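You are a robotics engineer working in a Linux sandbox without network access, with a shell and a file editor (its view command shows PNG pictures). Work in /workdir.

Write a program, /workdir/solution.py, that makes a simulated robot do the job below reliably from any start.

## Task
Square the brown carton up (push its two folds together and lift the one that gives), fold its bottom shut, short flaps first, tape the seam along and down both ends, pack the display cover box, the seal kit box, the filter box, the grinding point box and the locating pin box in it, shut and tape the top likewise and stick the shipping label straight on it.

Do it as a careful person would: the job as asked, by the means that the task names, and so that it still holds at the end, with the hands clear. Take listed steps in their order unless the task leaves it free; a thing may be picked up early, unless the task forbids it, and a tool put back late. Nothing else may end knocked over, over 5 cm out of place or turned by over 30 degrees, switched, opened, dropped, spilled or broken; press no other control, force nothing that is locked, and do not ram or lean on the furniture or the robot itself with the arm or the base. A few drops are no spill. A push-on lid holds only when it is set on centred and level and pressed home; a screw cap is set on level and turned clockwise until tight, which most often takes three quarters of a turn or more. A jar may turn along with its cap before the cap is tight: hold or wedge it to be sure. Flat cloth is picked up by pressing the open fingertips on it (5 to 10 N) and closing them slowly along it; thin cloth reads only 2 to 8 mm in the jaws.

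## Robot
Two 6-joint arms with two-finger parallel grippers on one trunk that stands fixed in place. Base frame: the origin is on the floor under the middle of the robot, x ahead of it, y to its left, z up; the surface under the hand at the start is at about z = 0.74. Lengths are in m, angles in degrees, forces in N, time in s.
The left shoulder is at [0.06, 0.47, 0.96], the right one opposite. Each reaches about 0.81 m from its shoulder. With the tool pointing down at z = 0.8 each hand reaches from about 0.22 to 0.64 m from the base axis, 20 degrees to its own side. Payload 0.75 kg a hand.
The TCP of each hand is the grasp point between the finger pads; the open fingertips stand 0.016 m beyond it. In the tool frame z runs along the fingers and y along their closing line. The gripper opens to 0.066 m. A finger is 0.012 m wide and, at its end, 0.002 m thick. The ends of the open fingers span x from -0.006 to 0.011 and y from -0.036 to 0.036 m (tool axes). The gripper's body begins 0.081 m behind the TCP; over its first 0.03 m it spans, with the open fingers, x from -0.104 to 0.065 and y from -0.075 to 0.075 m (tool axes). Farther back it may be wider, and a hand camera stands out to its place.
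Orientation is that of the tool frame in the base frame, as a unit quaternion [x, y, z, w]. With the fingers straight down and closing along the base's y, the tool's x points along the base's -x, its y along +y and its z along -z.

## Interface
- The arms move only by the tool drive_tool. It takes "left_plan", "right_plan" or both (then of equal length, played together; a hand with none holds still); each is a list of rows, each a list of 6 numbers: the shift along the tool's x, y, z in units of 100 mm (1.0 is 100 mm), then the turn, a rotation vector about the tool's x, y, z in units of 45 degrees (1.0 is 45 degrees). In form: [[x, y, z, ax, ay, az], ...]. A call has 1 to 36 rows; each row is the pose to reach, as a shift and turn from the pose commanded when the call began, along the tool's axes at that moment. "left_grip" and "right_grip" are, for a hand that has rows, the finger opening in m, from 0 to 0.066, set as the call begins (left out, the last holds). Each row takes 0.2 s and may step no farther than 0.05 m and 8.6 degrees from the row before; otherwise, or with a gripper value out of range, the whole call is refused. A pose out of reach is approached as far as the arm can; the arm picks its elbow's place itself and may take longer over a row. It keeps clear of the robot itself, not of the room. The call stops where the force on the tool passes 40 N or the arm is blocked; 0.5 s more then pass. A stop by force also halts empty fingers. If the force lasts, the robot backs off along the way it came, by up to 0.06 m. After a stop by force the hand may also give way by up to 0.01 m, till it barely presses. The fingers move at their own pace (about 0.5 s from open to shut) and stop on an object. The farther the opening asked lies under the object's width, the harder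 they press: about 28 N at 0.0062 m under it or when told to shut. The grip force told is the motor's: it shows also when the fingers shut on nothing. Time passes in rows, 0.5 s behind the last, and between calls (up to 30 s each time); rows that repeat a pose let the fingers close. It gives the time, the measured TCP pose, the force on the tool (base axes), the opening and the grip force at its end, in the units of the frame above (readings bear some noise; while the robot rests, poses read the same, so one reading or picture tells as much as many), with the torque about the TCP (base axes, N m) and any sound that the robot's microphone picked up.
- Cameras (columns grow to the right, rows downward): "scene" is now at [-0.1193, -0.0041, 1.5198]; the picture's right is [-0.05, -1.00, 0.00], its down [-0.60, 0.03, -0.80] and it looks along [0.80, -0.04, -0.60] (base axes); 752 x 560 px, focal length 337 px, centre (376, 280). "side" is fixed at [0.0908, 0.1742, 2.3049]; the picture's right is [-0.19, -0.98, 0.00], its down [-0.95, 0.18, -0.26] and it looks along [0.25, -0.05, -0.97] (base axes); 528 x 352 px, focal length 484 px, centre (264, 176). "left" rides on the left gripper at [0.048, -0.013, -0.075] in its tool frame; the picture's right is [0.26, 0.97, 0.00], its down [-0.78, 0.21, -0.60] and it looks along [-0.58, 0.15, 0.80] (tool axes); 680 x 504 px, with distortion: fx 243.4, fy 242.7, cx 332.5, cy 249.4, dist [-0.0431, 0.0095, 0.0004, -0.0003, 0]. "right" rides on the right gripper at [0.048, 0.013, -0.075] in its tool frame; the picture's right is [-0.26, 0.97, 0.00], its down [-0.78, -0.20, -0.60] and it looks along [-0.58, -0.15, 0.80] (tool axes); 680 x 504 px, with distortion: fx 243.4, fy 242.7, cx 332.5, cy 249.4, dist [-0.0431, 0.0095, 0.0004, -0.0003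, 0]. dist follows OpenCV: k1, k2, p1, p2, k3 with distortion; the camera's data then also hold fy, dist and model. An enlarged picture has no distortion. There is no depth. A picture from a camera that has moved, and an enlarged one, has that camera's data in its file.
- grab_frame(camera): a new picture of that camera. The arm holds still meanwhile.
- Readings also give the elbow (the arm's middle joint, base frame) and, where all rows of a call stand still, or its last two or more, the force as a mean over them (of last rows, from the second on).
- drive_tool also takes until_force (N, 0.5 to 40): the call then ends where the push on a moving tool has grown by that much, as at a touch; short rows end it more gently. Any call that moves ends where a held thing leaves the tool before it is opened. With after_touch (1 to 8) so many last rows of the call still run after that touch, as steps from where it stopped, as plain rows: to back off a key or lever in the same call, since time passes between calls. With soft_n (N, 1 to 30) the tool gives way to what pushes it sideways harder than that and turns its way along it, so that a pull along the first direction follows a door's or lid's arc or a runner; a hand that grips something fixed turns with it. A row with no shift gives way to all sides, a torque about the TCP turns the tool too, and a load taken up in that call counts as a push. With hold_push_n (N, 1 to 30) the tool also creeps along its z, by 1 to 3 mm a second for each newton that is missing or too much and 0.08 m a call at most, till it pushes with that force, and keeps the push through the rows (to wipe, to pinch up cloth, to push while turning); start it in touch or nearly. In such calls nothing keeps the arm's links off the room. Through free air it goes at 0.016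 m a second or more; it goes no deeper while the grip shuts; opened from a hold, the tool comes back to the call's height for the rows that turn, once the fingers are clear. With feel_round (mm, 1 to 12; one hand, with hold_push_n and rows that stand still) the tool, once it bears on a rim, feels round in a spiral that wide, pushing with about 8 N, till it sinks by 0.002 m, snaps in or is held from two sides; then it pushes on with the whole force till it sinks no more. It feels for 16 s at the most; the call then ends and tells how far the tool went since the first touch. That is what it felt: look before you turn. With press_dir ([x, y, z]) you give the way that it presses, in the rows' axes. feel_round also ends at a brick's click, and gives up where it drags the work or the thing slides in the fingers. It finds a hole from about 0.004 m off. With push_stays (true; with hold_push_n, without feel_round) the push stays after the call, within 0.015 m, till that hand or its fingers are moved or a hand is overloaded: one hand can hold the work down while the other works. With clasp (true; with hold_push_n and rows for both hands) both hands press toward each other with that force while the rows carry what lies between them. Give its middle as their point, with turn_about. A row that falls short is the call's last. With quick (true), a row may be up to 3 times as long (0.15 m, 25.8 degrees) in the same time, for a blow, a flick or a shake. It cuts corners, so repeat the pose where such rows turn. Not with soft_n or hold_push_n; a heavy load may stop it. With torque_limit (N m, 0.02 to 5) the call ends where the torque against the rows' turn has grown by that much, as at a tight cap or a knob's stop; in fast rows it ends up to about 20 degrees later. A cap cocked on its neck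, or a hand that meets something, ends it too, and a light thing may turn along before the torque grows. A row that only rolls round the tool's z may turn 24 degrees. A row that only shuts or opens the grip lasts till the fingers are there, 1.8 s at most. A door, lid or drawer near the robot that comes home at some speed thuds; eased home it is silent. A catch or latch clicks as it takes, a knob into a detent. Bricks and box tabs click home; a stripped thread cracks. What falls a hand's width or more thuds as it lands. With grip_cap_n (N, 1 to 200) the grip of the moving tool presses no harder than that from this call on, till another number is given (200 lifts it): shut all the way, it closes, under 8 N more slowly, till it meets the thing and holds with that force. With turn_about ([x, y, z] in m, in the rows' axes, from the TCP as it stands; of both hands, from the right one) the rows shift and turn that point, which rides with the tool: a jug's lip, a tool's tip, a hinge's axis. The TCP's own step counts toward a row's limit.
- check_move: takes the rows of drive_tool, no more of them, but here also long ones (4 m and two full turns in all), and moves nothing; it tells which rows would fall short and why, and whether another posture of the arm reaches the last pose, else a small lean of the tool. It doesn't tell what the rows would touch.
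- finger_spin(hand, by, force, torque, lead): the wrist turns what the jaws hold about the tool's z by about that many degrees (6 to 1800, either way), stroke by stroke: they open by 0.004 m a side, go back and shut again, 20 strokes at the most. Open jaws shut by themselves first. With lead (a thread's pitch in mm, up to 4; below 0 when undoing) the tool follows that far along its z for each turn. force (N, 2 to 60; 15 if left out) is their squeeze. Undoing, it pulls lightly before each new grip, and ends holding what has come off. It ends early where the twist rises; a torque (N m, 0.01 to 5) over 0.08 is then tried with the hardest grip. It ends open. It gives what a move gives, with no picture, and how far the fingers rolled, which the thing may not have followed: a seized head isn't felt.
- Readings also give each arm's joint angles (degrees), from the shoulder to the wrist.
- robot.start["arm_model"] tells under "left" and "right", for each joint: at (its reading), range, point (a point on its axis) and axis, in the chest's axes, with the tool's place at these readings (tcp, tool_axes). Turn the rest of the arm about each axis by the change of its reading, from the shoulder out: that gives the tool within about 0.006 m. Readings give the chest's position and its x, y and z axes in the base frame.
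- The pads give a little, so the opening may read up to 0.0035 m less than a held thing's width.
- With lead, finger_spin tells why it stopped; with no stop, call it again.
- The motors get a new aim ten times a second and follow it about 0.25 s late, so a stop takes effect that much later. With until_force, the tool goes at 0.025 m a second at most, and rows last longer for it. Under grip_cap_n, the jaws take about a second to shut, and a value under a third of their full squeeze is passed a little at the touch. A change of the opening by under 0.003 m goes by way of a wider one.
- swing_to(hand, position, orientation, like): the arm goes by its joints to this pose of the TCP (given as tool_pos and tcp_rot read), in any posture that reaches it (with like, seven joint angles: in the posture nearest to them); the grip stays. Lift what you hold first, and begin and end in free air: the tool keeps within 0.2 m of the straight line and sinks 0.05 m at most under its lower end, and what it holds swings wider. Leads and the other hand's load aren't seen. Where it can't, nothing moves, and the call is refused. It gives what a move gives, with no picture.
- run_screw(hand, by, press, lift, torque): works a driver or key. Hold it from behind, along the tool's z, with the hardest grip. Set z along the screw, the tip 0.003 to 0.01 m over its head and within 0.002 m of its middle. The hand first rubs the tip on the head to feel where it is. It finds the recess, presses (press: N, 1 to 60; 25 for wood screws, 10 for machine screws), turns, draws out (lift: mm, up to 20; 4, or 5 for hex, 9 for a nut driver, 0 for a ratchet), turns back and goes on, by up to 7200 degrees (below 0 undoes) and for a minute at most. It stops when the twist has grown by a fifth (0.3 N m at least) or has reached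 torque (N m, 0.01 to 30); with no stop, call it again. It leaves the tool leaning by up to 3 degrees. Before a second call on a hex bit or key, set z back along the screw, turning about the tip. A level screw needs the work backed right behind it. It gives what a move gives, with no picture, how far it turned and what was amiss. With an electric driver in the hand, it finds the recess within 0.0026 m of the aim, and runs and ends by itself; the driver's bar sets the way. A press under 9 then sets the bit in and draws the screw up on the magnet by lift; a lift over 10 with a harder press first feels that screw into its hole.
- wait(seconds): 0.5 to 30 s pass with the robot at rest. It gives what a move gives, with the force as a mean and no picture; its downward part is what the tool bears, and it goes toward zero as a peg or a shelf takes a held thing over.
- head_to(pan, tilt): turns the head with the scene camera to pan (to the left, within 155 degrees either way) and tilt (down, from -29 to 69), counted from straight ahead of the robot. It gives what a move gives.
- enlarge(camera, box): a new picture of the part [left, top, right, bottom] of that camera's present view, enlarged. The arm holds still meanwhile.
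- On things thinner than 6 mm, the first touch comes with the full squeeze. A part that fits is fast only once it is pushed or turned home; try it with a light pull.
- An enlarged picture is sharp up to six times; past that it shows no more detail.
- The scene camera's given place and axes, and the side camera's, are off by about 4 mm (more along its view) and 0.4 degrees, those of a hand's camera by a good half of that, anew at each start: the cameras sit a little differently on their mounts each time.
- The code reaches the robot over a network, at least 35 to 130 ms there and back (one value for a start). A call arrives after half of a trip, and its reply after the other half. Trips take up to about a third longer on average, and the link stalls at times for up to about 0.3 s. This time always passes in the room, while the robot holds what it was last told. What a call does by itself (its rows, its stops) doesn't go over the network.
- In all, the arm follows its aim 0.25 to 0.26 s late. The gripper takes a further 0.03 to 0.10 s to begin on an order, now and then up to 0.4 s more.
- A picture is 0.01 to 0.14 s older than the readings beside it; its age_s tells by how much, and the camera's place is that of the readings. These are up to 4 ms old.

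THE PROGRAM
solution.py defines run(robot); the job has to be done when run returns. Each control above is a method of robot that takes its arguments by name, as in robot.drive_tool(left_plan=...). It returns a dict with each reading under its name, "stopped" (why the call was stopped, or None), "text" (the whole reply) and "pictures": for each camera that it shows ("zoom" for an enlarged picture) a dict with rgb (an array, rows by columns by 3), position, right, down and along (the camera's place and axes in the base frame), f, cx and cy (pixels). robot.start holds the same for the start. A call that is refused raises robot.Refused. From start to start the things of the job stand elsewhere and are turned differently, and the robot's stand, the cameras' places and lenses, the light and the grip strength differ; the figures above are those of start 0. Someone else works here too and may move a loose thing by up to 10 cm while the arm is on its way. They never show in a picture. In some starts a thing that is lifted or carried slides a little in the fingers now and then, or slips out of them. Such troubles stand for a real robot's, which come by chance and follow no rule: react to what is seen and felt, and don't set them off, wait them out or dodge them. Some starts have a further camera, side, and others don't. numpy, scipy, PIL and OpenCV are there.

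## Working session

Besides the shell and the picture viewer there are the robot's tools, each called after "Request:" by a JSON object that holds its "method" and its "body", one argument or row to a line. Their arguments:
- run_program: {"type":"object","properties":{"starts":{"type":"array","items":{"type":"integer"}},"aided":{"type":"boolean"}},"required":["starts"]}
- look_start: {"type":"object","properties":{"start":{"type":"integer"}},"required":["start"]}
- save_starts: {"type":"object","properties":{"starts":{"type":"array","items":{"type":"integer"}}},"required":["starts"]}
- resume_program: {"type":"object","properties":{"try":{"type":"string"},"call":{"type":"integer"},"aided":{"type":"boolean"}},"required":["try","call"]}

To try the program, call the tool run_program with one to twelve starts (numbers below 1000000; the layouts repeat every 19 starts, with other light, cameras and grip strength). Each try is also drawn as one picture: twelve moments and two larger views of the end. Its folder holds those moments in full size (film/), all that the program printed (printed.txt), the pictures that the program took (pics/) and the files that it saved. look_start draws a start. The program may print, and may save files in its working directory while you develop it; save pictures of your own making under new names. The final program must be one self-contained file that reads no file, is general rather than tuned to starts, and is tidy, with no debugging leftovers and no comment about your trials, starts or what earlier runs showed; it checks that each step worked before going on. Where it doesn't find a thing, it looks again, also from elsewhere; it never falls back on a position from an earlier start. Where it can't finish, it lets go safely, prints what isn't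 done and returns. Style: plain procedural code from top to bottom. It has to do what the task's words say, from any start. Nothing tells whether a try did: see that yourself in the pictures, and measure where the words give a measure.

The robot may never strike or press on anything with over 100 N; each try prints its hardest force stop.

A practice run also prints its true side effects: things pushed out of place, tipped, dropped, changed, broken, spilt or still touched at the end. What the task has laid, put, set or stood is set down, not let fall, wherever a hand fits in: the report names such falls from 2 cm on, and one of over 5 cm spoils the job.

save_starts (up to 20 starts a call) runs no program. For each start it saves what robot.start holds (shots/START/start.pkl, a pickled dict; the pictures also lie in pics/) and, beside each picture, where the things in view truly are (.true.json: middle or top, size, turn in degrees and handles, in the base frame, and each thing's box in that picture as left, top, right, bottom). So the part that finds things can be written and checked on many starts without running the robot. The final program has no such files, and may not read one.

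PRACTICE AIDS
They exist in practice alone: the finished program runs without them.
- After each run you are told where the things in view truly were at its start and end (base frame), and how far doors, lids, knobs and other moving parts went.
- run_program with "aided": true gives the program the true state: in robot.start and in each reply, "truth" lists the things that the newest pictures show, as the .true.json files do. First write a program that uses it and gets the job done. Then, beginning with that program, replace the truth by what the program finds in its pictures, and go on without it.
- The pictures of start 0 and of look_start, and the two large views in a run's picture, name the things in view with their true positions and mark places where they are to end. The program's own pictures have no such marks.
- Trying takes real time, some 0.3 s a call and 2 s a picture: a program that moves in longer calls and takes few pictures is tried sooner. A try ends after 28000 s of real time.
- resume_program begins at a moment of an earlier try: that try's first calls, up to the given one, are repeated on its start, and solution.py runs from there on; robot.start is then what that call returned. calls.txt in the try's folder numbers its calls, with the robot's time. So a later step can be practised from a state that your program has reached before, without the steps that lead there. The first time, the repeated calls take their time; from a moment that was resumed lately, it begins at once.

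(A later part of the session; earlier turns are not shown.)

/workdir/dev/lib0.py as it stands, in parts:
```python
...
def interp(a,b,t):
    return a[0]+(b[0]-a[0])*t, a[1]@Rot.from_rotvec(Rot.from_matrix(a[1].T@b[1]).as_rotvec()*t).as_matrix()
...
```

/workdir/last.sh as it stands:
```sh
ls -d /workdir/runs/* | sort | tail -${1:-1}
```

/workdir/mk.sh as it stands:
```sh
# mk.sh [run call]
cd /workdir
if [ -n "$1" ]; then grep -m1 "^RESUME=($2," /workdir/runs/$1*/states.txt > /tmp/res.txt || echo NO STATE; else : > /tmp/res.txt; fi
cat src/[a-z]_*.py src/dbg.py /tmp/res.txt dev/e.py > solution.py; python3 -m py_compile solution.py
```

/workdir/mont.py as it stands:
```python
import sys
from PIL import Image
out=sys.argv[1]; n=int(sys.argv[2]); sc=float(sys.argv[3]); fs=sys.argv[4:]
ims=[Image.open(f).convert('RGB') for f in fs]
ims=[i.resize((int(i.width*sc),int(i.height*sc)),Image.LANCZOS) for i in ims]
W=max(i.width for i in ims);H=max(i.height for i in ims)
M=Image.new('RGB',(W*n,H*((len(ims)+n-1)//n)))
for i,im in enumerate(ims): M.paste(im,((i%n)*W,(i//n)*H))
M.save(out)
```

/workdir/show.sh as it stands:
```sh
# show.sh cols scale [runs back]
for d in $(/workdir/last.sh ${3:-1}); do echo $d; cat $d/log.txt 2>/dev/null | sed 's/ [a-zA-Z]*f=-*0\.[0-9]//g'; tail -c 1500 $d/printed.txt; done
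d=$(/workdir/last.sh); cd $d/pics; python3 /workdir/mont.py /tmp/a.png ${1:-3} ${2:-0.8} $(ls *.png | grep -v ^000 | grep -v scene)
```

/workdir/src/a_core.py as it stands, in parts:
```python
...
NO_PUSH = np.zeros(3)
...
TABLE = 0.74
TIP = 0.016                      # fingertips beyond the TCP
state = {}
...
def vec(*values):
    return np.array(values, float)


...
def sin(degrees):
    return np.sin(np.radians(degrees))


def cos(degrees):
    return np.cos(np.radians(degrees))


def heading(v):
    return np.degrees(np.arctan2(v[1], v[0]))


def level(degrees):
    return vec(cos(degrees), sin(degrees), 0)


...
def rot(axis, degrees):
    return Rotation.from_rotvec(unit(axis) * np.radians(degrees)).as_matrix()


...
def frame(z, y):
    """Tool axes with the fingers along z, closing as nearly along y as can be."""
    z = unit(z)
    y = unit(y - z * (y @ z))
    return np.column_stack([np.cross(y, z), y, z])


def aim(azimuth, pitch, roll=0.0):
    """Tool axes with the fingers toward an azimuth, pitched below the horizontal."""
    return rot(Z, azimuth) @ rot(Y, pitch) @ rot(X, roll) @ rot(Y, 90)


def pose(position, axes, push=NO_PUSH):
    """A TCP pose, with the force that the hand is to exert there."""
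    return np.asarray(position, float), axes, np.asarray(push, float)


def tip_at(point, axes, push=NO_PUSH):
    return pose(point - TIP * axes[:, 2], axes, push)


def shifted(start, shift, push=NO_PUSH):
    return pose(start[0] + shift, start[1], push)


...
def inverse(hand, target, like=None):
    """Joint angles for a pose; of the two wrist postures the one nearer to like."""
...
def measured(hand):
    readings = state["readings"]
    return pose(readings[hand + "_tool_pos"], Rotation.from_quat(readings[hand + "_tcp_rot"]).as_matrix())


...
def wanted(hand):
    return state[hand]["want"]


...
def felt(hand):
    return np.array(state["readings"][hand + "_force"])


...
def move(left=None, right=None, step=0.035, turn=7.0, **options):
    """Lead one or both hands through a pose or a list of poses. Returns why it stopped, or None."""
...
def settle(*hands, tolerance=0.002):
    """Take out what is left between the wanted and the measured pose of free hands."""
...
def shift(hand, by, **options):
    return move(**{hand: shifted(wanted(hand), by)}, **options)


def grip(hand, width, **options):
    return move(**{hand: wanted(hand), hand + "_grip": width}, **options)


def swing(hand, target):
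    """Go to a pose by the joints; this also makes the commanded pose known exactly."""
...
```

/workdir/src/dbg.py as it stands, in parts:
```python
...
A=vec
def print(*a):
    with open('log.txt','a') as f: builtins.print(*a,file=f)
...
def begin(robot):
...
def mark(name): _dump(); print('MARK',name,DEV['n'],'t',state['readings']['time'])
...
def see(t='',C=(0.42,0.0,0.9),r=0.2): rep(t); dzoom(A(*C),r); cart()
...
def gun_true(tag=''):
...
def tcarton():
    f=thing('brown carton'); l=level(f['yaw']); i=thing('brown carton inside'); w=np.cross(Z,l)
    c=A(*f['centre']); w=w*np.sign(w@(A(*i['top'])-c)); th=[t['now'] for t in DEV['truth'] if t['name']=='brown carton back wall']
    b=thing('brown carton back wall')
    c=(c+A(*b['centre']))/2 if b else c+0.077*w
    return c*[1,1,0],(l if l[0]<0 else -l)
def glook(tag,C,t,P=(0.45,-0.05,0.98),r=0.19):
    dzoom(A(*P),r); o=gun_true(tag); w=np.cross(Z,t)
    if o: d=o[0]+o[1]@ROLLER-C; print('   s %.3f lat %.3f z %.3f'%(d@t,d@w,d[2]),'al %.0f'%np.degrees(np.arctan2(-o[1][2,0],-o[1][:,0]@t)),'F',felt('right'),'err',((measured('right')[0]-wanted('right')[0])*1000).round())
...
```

```bash
cd /workdir && ./show.sh 4 0.6
```

```text
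/workdir/runs/038_start2
z -0.0018126943833614018
gap roller [ 0.418 -0.027  0.939] u [ 0.4  -0.05 -0.92] yaw -9.0 tilt 90 gam 43.3 g [ 0.038  0.003 -0.009] pry 6.0 w 0.0218
   s -0.017 lat -0.016 z 0.020 al 67 F [ 5.6  7.3 -1.2] err [1. 2. 6.]
   110 heard: rip
0.0 10 e -0.0006 z -0.0024 [-1.1  0.3  8.3]
0.0 10 e 0.0000 z -0.0024 [-2.6 -2.3  5.4]
0.02 10 e -0.0004 z -0.0028 [5.1 5.2 4.8]
 roller [ 0.403 -0.028  0.933] u [ 0.4  -0.06 -0.91] yaw -11.0 tilt 90 gam 43.4 g [ 0.039  0.002 -0.009] pry 6.6 w 0.0218
   s -0.003 lat -0.012 z 0.014 al 66 F [5.1 5.2 4.8] err [ 4. -1. -1.]
   114 heard: rip
0.035 7 e -0.0003 z -0.0031 [4.7 5.3 2.9]
   115 heard: rip
0.05 7 e -0.0005 z -0.0036 [5.1 6.1 2.3]
 roller [ 0.373 -0.016  0.932] u [ 0.41 -0.05 -0.91] yaw -10.0 tilt 90 gam 42.8 g [ 0.039  0.002 -0.009] pry 6.5 w 0.0218
   s 0.029 lat -0.015 z 0.013 al 66 F [5.1 6.1 2.3] err [ 2.  1. -1.]
0.065 5 e -0.0002 z -0.0037 [4.8 7.  2.3]
0.08 5 e -0.0003 z -0.0040 [5.6 6.8 1. ]
 roller [ 0.341 -0.007  0.933] u [ 0.4  -0.05 -0.92] yaw -9.0 tilt 90 gam 43.1 g [ 0.04   0.002 -0.009] pry 6.0 w 0.0218
   s 0.063 lat -0.016 z 0.014 al 67 F [5.6 6.8 1. ] err [ 2.  1. -0.]
0.09 3 e 0.0000 z -0.0040 [ 3.8  7.9 -0.8]
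0.1 3 e -0.0002 z -0.0043 [ 4.9  8.5 -1.8]
 roller [ 0.323 -0.001  0.933] u [ 0.4  -0.05 -0.91] yaw -9.0 tilt 91 gam 43.0 g [ 0.04   0.002 -0.009] pry 6.7 w 0.0218
   s 0.081 lat -0.017 z 0.014 al 66 F [ 4.9  8.5 -1.8] err [ 1.  2. -0.]
   124 heard: snap
off roller [ 0.326 -0.155  0.975] u [ 0.41 -0.05 -0.91] yaw -9.0 tilt 91 gam 43.4 g [ 0.038  0.    -0.011] pry 6.4 w 0.0218
   s 0.039 lat 0.131 z 0.056 al 66 F [ 3.4  4.  -0.8] err [1. 0. 4.]
```

View /tmp/a.png

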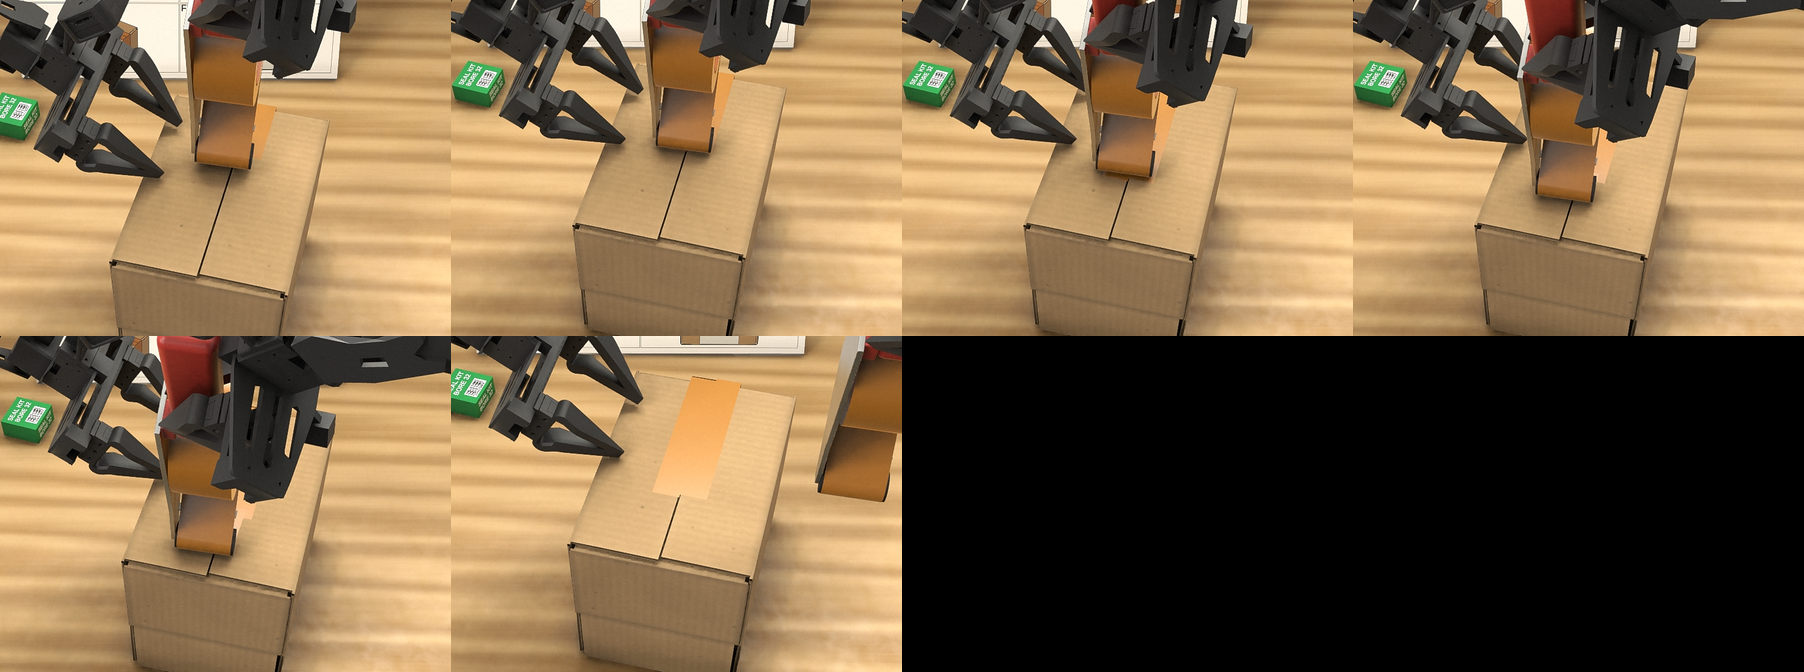

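```bash
cd /workdir && cat > src/f_tape.py <<'E'


# ---------------------------------------------------------------- the tape gun
# Gun axes: u from the handle to the roller, v toward the roll's side, w along the roller.

ROLLER = vec(0.232, -0.037, 0)          # from the middle of the handle
ROLLER_RADIUS = 0.012
GUN_WEIGHT, GUN_MASS_CENTRE = 4.5, vec(0.11, 0.005, 0)
GUN_GRIP = vec(0.045, 0, -0.005)
GUN_HEIGHT = TABLE + 0.029
GUN_DROOP = 45                          # lifted, it turns in the jaws until its tail meets the gripper
TAPE_PUSH = 11
TAPE_DOWN = 0.058                       # how far the roller runs on each end wall


def carry_gun(axes, roller):
    """Note the gun's axes and its roller's place in the tool frame."""
    state["gun"] = axes, roller
    state["right"].update(contact=roller, load=(GUN_WEIGHT, roller + axes @ (GUN_MASS_CENTRE - ROLLER)))


def gun_axes(run, rise):
    """The gun running along run, handle ahead and raised by rise."""
    u, w = -cos(rise) * run - sin(rise) * Z, np.cross(Z, run)
    return np.column_stack([u, np.cross(w, u), w])


def roller_at(point, run, rise, push=NO_PUSH):
    axes, roller = state["gun"]
    tool = gun_axes(run, rise) @ axes.T
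    return pose(point - tool @ roller, tool, push)


def roller_place():
    position, axes, _ = measured("right")
    return position + axes @ state["gun"][1]


def gun_arc(handle, u):
    """Poses of the right hand from the lying gun's handle up round its nose."""
    v = np.cross(Z, u)
    axes = frame(-Z, -v)
    twist = inverse("right", pose(handle, axes))[5] % 360 - 360
    axes = rot(Z, min(0, twist + 171)) @ axes
    start = handle + GUN_GRIP[0] * u + GUN_GRIP[2] * Z
    nose = start + (ROLLER[0] + ROLLER_RADIUS - GUN_GRIP[0]) * u
    return [pose(nose + rot(v, angle) @ (start - nose), axes) for angle in np.linspace(0, GUN_DROOP, 6)]


def take_gun(handle, u):
    arc = gun_arc(handle, u)
    swing("right", shifted(arc[0], 0.1 * Z))
    move(right=arc[0], right_grip=0.055)
    settle("right")
    grip("right", 0, grip_cap_n=12)
    lying = frame(Z, np.cross(Z, u))
    axes = arc[0][1].T @ rot(lying[:, 1], GUN_DROOP) @ lying
    carry_gun(axes, axes @ (ROLLER - GUN_GRIP))
    move(right=arc[1:] + [shifted(arc[0], 0.22 * Z)], step=0.025)
    grip("right", 0, grip_cap_n=200)


def put_gun_back(handle, u):
    arc = gun_arc(handle, u)
    move(right=[pose(arc[0][0] + 0.27 * Z, rot(Z, -100) @ arc[0][1]), shifted(arc[-1], 0.08 * Z), arc[-1]], step=0.03)
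    state["right"].update(contact=TIP * Z, load=None)
    move(right=arc[-2::-1], step=0.015)
    grip("right", 0.055)
    shift("right", 0.15 * Z)


def roll_tape(top, run):
    """One strip up the far end, along the seam and down the near end. top is the middle of the seam."""
    def roll(along, up, rise, push=NO_PUSH):
        move(right=roller_at(top + along * run + up * Z, run, rise, push), step=0.009)
        place = roller_place() - top
        print('roll %.3f %.3f %.0f'%(along,up,rise),push.round(),'-> %.3f %.3f'%(place@run,place[2]),felt('right'))
        return place @ run, place[2]

    reach = LENGTH / 2 + ROLLER_RADIUS
    wall, up = -reach, -TAPE_DOWN
    for _ in range(4):
        before, (wall, _) = wall, roll(wall, up, 90, TAPE_PUSH * run)
        if abs(wall - before) < 0.003:
            break
    glook('wall',top,run)
    while up < 0.035:
        up += 0.012
        along, _ = roll(wall, up, 90, TAPE_PUSH * run)
        if up > -0.02 and along - wall > 0.008:
            break
        wall = along
    glook('over',top,run)
    origin = wall + reach
    along = origin - reach + 0.022
    roll(along, up, 75)
    for _ in range(3):
        before, (_, up) = up, roll(along, up, 75, -TAPE_PUSH * Z)
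        if abs(up - before) < 0.003:
            break
    glook('top',top,run)
    stepped_aside = False
    while along < origin + reach + 0.03:
        along += 0.02 if along < origin + 0.075 else 0.006
        rise = np.interp(along - origin, [-0.04, 0.08], [75, 40])
        _, height = roll(along, up, rise, -TAPE_PUSH * Z)
        if along > origin + 0.07 and height < up - 0.007:
            break
        up = height
        if along > origin - 0.07 and not stepped_aside:
            glook('aside',top,run)
            hold_beside_seam(top, run)
            stepped_aside = True
            mark('aside')
    glook('edge',top,run,(0.33,-0.03,0.95))
    wall, down = roller_place() @ run - top @ run, height
    wall, _ = roll(wall, down, 40, -TAPE_PUSH * run)
    for down in np.linspace(down, up - ROLLER_RADIUS - TAPE_DOWN, 5)[1:]:
        wall, _ = roll(wall, down, 40, -TAPE_PUSH * run)
    glook('down',top,run,(0.33,-0.03,0.95)); mark('down')
    for rise in (50,60,70):
        wall, _ = roll(wall, down, rise, -0.5*TAPE_PUSH * run); glook('cut',top,run,(0.33,-0.03,0.95))
    roll(wall+0.04, down, 70)
    roll(wall+0.05, 0.05, 70)


def hold_beside_seam(top, run):
    left = np.cross(run, Z)
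    axes, point = aim(heading(-left), 35), top + 0.058 * left
    move(left=[shifted(measured("left"), 0.04 * Z), tip_at(point + 0.04 * Z, axes), tip_at(point, axes),
               tip_at(point, axes, -18 * Z)], step=0.025)
E
cat > src/b_dims.py <<'E'


# ---------------------------------------------------------------- the carton

LENGTH, WIDTH, HEIGHT = 0.227, 0.1575, 0.103        # outside, squared up
E
cat > dev/e.py <<'E'
def run(robot):
    begin(robot)
    u=level(10); Hh=A(0.4,-0.309,0.769)
    take_gun(Hh,u); see('',(0.45,-0.15,0.95),0.3); gun_true(); C,t=tcarton(); C=C+0.919*Z
    p,R,_=wanted('right'); T=roller_at(C-0.16*t-0.055*Z,t,90)
    move(right=[pose(p+0.05*Z,rot(Z,-100)@R),shifted(T,-0.13*Y),T],step=0.03); glook('pre',C,t)
    h,G=gun_true(); p,R,_=measured('right'); carry_gun(R.T@G,R.T@(h+G@ROLLER-p)); print(state['gun'])
    move(right=roller_at(C-0.15*t-0.058*Z,t,90)); mark('pre')
    roll_tape(C,t)
    put_gun_back(Hh,u); shift('left',0.1*Z+0.1*Y); see('',(0.4,-0.1,0.85),0.25); gun_true(); mark('taped')
E
sed -i 's/^ROLLER=A.*$//' src/dbg.py; ./mk.sh 030 90
```

```text
(no output)
```

Request:
{"method": "resume_program", "body": {
  "try": "030_start2",
  "call": 90,
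  "aided": true
}}

```text
start 2: the program ran to its end; ended at 202 s after 57 calls; force stops 0; side effects: none; picture: runs/039_start2/film.png
truly, at the start (base frame, m): brown carton middle [0.465, 0.125, 0.742], turned -90.0 degrees; display cover box middle [0.344, 0.31, 0.752], turned -98.0 degrees; brown carton inside top [0.42, 0.125, 0.818], turned -90.0 degrees; seal kit box middle [0.67, 0.221, 0.752], turned -18.0 degrees; filter box middle [0.489, 0.428, 0.758], turned -147.0 degrees; grinding point box middle [0.357, 0.568, 0.751], turned 152.0 degrees; locating pin box middle [0.484, -0.443, 0.754], turned -180.0 degrees; shipping label middle [0.6, 0.37, 0.815], turned -90.0 degrees; brown carton back bottom flap middle [0.376, -0.025, 0.751], turned to 0.0 degrees (shut 90.0, open 0.0); brown carton back wall middle [0.465, -0.025, 0.751], turned to 178.0 degrees (shut 90.0, open 0.0); brown carton front bottom flap middle [0.376, 0.125, 0.742], turned to 0.0 degrees (shut 90.0, open 0.0); brown carton left bottom flap middle [0.38, 0.16, 0.748], turned to 0.0 degrees (shut 90.0, open 0.0); brown carton left wall middle [0.465, 0.16, 0.748], turned to 2.0 degrees (shut 90.0, open 0.0); brown carton back top flap middle [0.554, -0.025, 0.751], turned to 0.0 degrees (shut 90.0, open 0.0); label feeder middle [0.626, 0.37, 0.777], turned -90.0 degrees; brown carton front top flap middle [0.554, 0.125, 0.742], turned to 0.0 degrees (shut 90.0, open 0.0)
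truly, at the end (base frame, m): brown carton middle [0.344, -0.112, 0.866], turned 5.0 degrees; display cover box middle [0.344, 0.31, 0.752], turned -98.0 degrees; brown carton inside top [0.337, -0.036, 0.911], turned 5.0 degrees; seal kit box middle [0.67, 0.221, 0.752], turned -18.0 degrees; filter box middle [0.489, 0.428, 0.758], turned -147.0 degrees; grinding point box middle [0.357, 0.568, 0.751], turned 152.0 degrees; locating pin box middle [0.484, -0.443, 0.754], turned -180.0 degrees; shipping label middle [0.6, 0.37, 0.815], turned -90.0 degrees; red tape gun middle [0.498, -0.27, 0.769], turned 16.0 degrees; brown carton back bottom flap middle [0.327, 0.002, 0.917], turned to 89.9 degrees (shut 90.0, open 0.0); brown carton right bottom flap middle [0.407, -0.031, 0.913], turned to 89.9 degrees (shut 90.0, open 0.0); brown carton back wall middle [0.323, 0.04, 0.866], turned to 87.6 degrees (shut 90.0, open 0.0); brown carton right wall middle [0.445, -0.026, 0.866], turned to 92.4 degrees (shut 90.0, open 0.0); brown carton front bottom flap middle [0.34, -0.074, 0.917], turned to 90.0 degrees (shut 90.0, open 0.0); brown carton front top flap middle [0.344, -0.112, 0.778], turned to 1.4 degrees (shut 90.0, open 0.0); brown carton left bottom flap middle [0.26, -0.042, 0.913], turned to 89.7 degrees (shut 90.0, open 0.0)
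truly, parts that move: brown carton back bottom flap turns from 90 (shut) to 0 (open) degrees: 0 at the start, 0 to 90.3 on the way, 89.9 at the end; brown carton back wall turns from 90 (shut) to 0 (open) degrees: 178 at the start, 87.6 to 178 on the way, 87.6 at the end; brown carton front bottom flap turns from 90 (shut) to 0 (open) degrees: 0 at the start, 0 to 90.3 on the way, 90 at the end; brown carton left bottom flap turns from 90 (shut) to 0 (open) degrees: 0 at the start, 0 to 90.3 on the way, 89.7 at the end; brown carton left wall turns from 90 (shut) to 0 (open) degrees: 2 at the start, 2 to 92.4 on the way, 92.4 at the end; brown carton back top flap turns from 90 (shut) to 0 (open) degrees: 0 at the start, 0 to 0.7 on the way, 0.7 at the end; brown carton front top flap turns from 90 (shut) to 0 (open) degrees: 0 at the start, 0 to 1.7 on the way, 1.4 at the end; brown carton right bottom flap turns from 90 (shut) to 0 (open) degrees: 90.4 at the start, 89.9 to 90.4 on the way, 89.9 at the end
```

```bash
cd /workdir && ./show.sh 4 0.6
```

```text
/workdir/runs/039_start2
 l tip [ 0.328 -0.013  0.923] err [-0. -0.  0.] rot [0. 0. 0.] F [ 0.  2. 11.] w 0.0655 q [ 63.  19.  98. -12.  27.  17.]
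 r tip [ 0.443 -0.303  0.967] err [-1. -1. -1.] rot [-0.3  0.3 -0.1] F [ 4.  0. -5.] w 0.0218 q [  24.   13.   88.   -0.   79. -166.]
 C=([0.38, -0.113, 0.866], -15.0, 90) Fbf=90.3 bbf=88.3 bw=88.6 lbf=90.1 lw=91.4 rbf=90.4
 roller [ 0.582 -0.307  0.84 ] u [ 0.63  0.14 -0.76] yaw 12.0 tilt 48 gam 40.8 g [ 0.037 -0.002 -0.011] pry 2.0 w 0.0218
pre roller [ 0.565 -0.077  0.847] u [ 0.09  0.   -1.  ] yaw -11.0 tilt 90 gam 43.6 g [ 0.031  0.003 -0.007] pry 5.1 w 0.0218
   s -0.172 lat -0.006 z -0.072 al 85 F [-9.7 -4.6 -6.8] err [-3.  4. -1.]
 roller [ 0.565 -0.077  0.847] u [ 0.09  0.   -1.  ] yaw -11.0 tilt 90 gam 43.6 g [ 0.031  0.003 -0.007] pry 5.1 w 0.0218
(array([[ 0.6857, -0.0608,  0.7253],
       [-0.0883, -0.9961, -0.    ],
       [ 0.7225, -0.0641, -0.6884]]), array([0.1452, 0.0217, 0.1424]))
MARK pre 99 t 134.8
roll -0.126 -0.058 90 [-11.   3.  -0.] -> -0.096 -0.057 [18.5  6.  -0.5]
roll -0.096 -0.058 90 [-11.   3.  -0.] -> -0.083 -0.058 [21.2  6.1 -1.9]
roll -0.083 -0.058 90 [-11.   3.  -0.] -> -0.075 -0.056 [21.1  3.9 -0.7]
roll -0.075 -0.058 90 [-11.   3.  -0.] -> -0.072 -0.055 [21.8  3.4 -0.5]
wall roller [ 0.506 -0.066  0.858] u [ 0.17 -0.05 -0.98] yaw -31.0 tilt 84 gam 45.2 g [ 0.03   0.003 -0.006] pry 16.5 w 0.0252
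   s -0.112 lat -0.001 z -0.061 al 80 F [21.8  3.4 -0.5] err [ 1. -1.  2.]
roll -0.072 -0.046 90 [-11.   3.  -0.] -> -0.068 -0.047 [10.7 -3.5 -9.3]
   106 heard: rip
roll -0.068 -0.034 90 [-11.   3.  -0.] -> -0.064 -0.037 [ 11.9  -2.4 -11. ]
roll -0.064 -0.022 90 [-11.   3.  -0.] -> -0.061 -0.028 [13.4 -2.3 -9.2]
   108 heard: rip
roll -0.061 -0.010 90 [-11.   3.  -0.] -> -0.057 -0.013 [ 4.6 -7.3 -9.9]
roll -0.057 0.002 90 [-11.   3.  -0.] -> -0.053 -0.003 [ 9.2 -4.4 -9.3]
   110 heard: rip
roll -0.053 0.014 90 [-11.   3.  -0.] -> -0.006 0.020 [-6.5 -4.  -7. ]
over roller [ 0.389 -0.043  0.939] u [-0.13 -0.09 -0.99] yaw -141.0 tilt 83 gam 50.2 g [ 0.027  0.01  -0.003] pry 3.2 w 0.0216
   s 0.007 lat 0.007 z 0.020 al 96 F [-6.5 -4.  -7. ] err [-27.  22.   2.]
   112 heard: snap, rip
roll -0.031 0.014 75 [0. 0. 0.] -> -0.029 0.016 [8.  7.8 0.2]
roll -0.031 0.014 75 [ -0.  -0. -11.] -> -0.028 0.010 [1.2 0.7 8.5]
roll -0.031 0.010 75 [ -0.  -0. -11.] -> -0.028 0.010 [3.4 4.6 9. ]
top roller [ 0.416 -0.07   0.933] u [ 0.2  -0.19 -0.96] yaw -48.0 tilt 80 gam 51.2 g [ 0.033  0.002 -0.009] pry 4.6 w 0.0216
   s -0.026 lat 0.026 z 0.014 al 76 F [3.4 4.6 9. ] err [-1.  3. -0.]
roll -0.011 0.010 75 [ -0.  -0. -11.] -> -0.015 0.009 [6.1 4.1 6.8]
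roll 0.009 0.009 75 [ -0.  -0. -11.] -> 0.005 0.007 [5.4 5.3 5.9]
aside roller [ 0.385 -0.075  0.934] u [ 0.22 -0.25 -0.94] yaw -51.0 tilt 77 gam 53.8 g [ 0.034  0.002 -0.008] pry 6.1 w 0.0216
   s 0.003 lat 0.039 z 0.015 al 73 F [5.4 5.3 5.9] err [ 2. -3. -2.]
MARK aside 119 t 155.4
roll 0.029 0.007 75 [ -0.  -0. -11.] -> 0.028 0.003 [5.7 6.3 5.5]
roll 0.049 0.003 70 [ -0.  -0. -11.] -> 0.051 -0.005 [5.5 6.4 3.6]
   122 heard: snap
roll 0.069 -0.005 64 [ -0.  -0. -11.] -> 0.073 -0.015 [2.  6.9 3.7]
roll 0.089 -0.015 59 [ -0.  -0. -11.] -> 0.090 -0.024 [1.5 0.9 3.2]
roll 0.109 -0.024 53 [ -0.  -0. -11.] -> 0.118 -0.040 [1.1 0.  1.8]
roll 0.129 -0.040 47 [ -0.  -0. -11.] -> 0.141 -0.060 [-0.7  0.1  0.8]
roll 0.149 -0.060 41 [ -0.  -0. -11.] -> 0.160 -0.084 [ 0.5 -3.7 -1.7]
edge roller [ 0.158 -0.117  0.898] u [ 0.33 -0.83 -0.46] yaw -69.0 tilt 54 gam 86.9 g [ 0.049 -0.    -0.011] pry 6.0 w 0.0216
   s 0.211 lat 0.139 z -0.021 al 41 F [ 0.5 -3.7 -1.7] err [ -4.  -5. -19.]
roll 0.160 -0.084 40 [11. -3.  0.] -> 0.111 -0.072 [-2.  0.  0.]
roll 0.111 -0.096 40 [11. -3.  0.] -> 0.062 -0.081 [-0.7  7.3 -3.6]
roll 0.062 -0.107 40 [11. -3.  0.] -> 0.013 -0.088 [-0.5  5.8 -1.3]
roll 0.013 -0.119 40 [11. -3.  0.] -> -0.041 -0.093 [-2.8 -2.1  4.5]
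roll -0.041 -0.130 40 [11. -3.  0.] -> -0.096 -0.097 [-4.4 -2.7  9.8]
down roller [ 0.341 -0.203  0.915] u [ 0.14 -0.98 -0.16] yaw -82.0 tilt 57 gam 107.6 g [ 0.052  0.002 -0.014] pry 7.0 w 0.0216
   s 0.012 lat 0.174 z -0.004 al 22 F [-4.4 -2.7  9.8] err [ 36. -18.  19.]
MARK down 133 t 175.3
roll -0.096 -0.130 50 [ 5. -1.  0.] -> -0.123 -0.119 [-4.6 -5.1 -1. ]
cut roller [ 0.399 -0.216  0.904] u [ 0.12 -0.95 -0.28] yaw -83.0 tilt 46 gam 106.0 g [ 0.048  0.004 -0.009] pry 7.0 w 0.0216
   s -0.047 lat 0.171 z -0.015 al 37 F [-4.6 -5.1 -1. ] err [ 17. -12.   7.]
roll -0.123 -0.130 60 [ 5. -1.  0.] -> -0.154 -0.122 [-5.  -3.  -4.6]
cut roller [ 0.536 -0.085  0.799] u [ 0.5  -0.13 -0.85] yaw -18.0 tilt 84 gam 42.8 g [ 0.036  0.004 -0.008] pry 4.0 w 0.0221
   s -0.146 lat 0.009 z -0.120 al 59 F [-5.  -3.  -4.6] err [ 19. -15.   5.]
roll -0.154 -0.130 70 [ 5. -1.  0.] -> -0.185 -0.124 [-8.5 -4.6 -4.4]
cut roller [ 0.563 -0.103  0.795] u [ 0.34 -0.11 -0.93] yaw -24.0 tilt 84 gam 44.4 g [ 0.033  0.004 -0.01 ] pry 3.2 w 0.0216
   s -0.176 lat 0.020 z -0.124 al 69 F [-8.5 -4.6 -4.4] err [ 18. -19.   5.]
roll -0.145 -0.130 70 [0. 0. 0.] -> -0.142 -0.129 [ 9.7  5.9 -4.9]
roll -0.135 0.050 70 [0. 0. 0.] -> -0.134 0.050 [ -8.8  -7.8 -11. ]
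 l tip [0.413 0.119 1.018] err [-0.  1. -1.] rot [0.3 0.2 0.1] F [ 2. -2. -2.] w 0.0655 q [ 24.  18.  88.  57.  73. -98.]
 r tip [ 0.445 -0.301  0.898] err [ 0.  1. -0.] rot [-0.1 -0.  -0.1] F [-0. -1. -4.] w 0.0547 q [  24.   17.   96.   -0.   67. -166.]
 C=([0.344, -0.112, 0.866], 5.0, 90) Fbf=90.0 Ftf=1.4 bbf=89.9 bw=87.6 lbf=89.7 rbf=89.9 rw=92.4
 roller [ 0.646 -0.284  0.769] u [0.96 0.28 0.  ] yaw 16.0 tilt 0 gam 90.0 g [0.034 0.002 0.145] pry 6.1 w 0.0547
MARK taped 147 t 201.8
```

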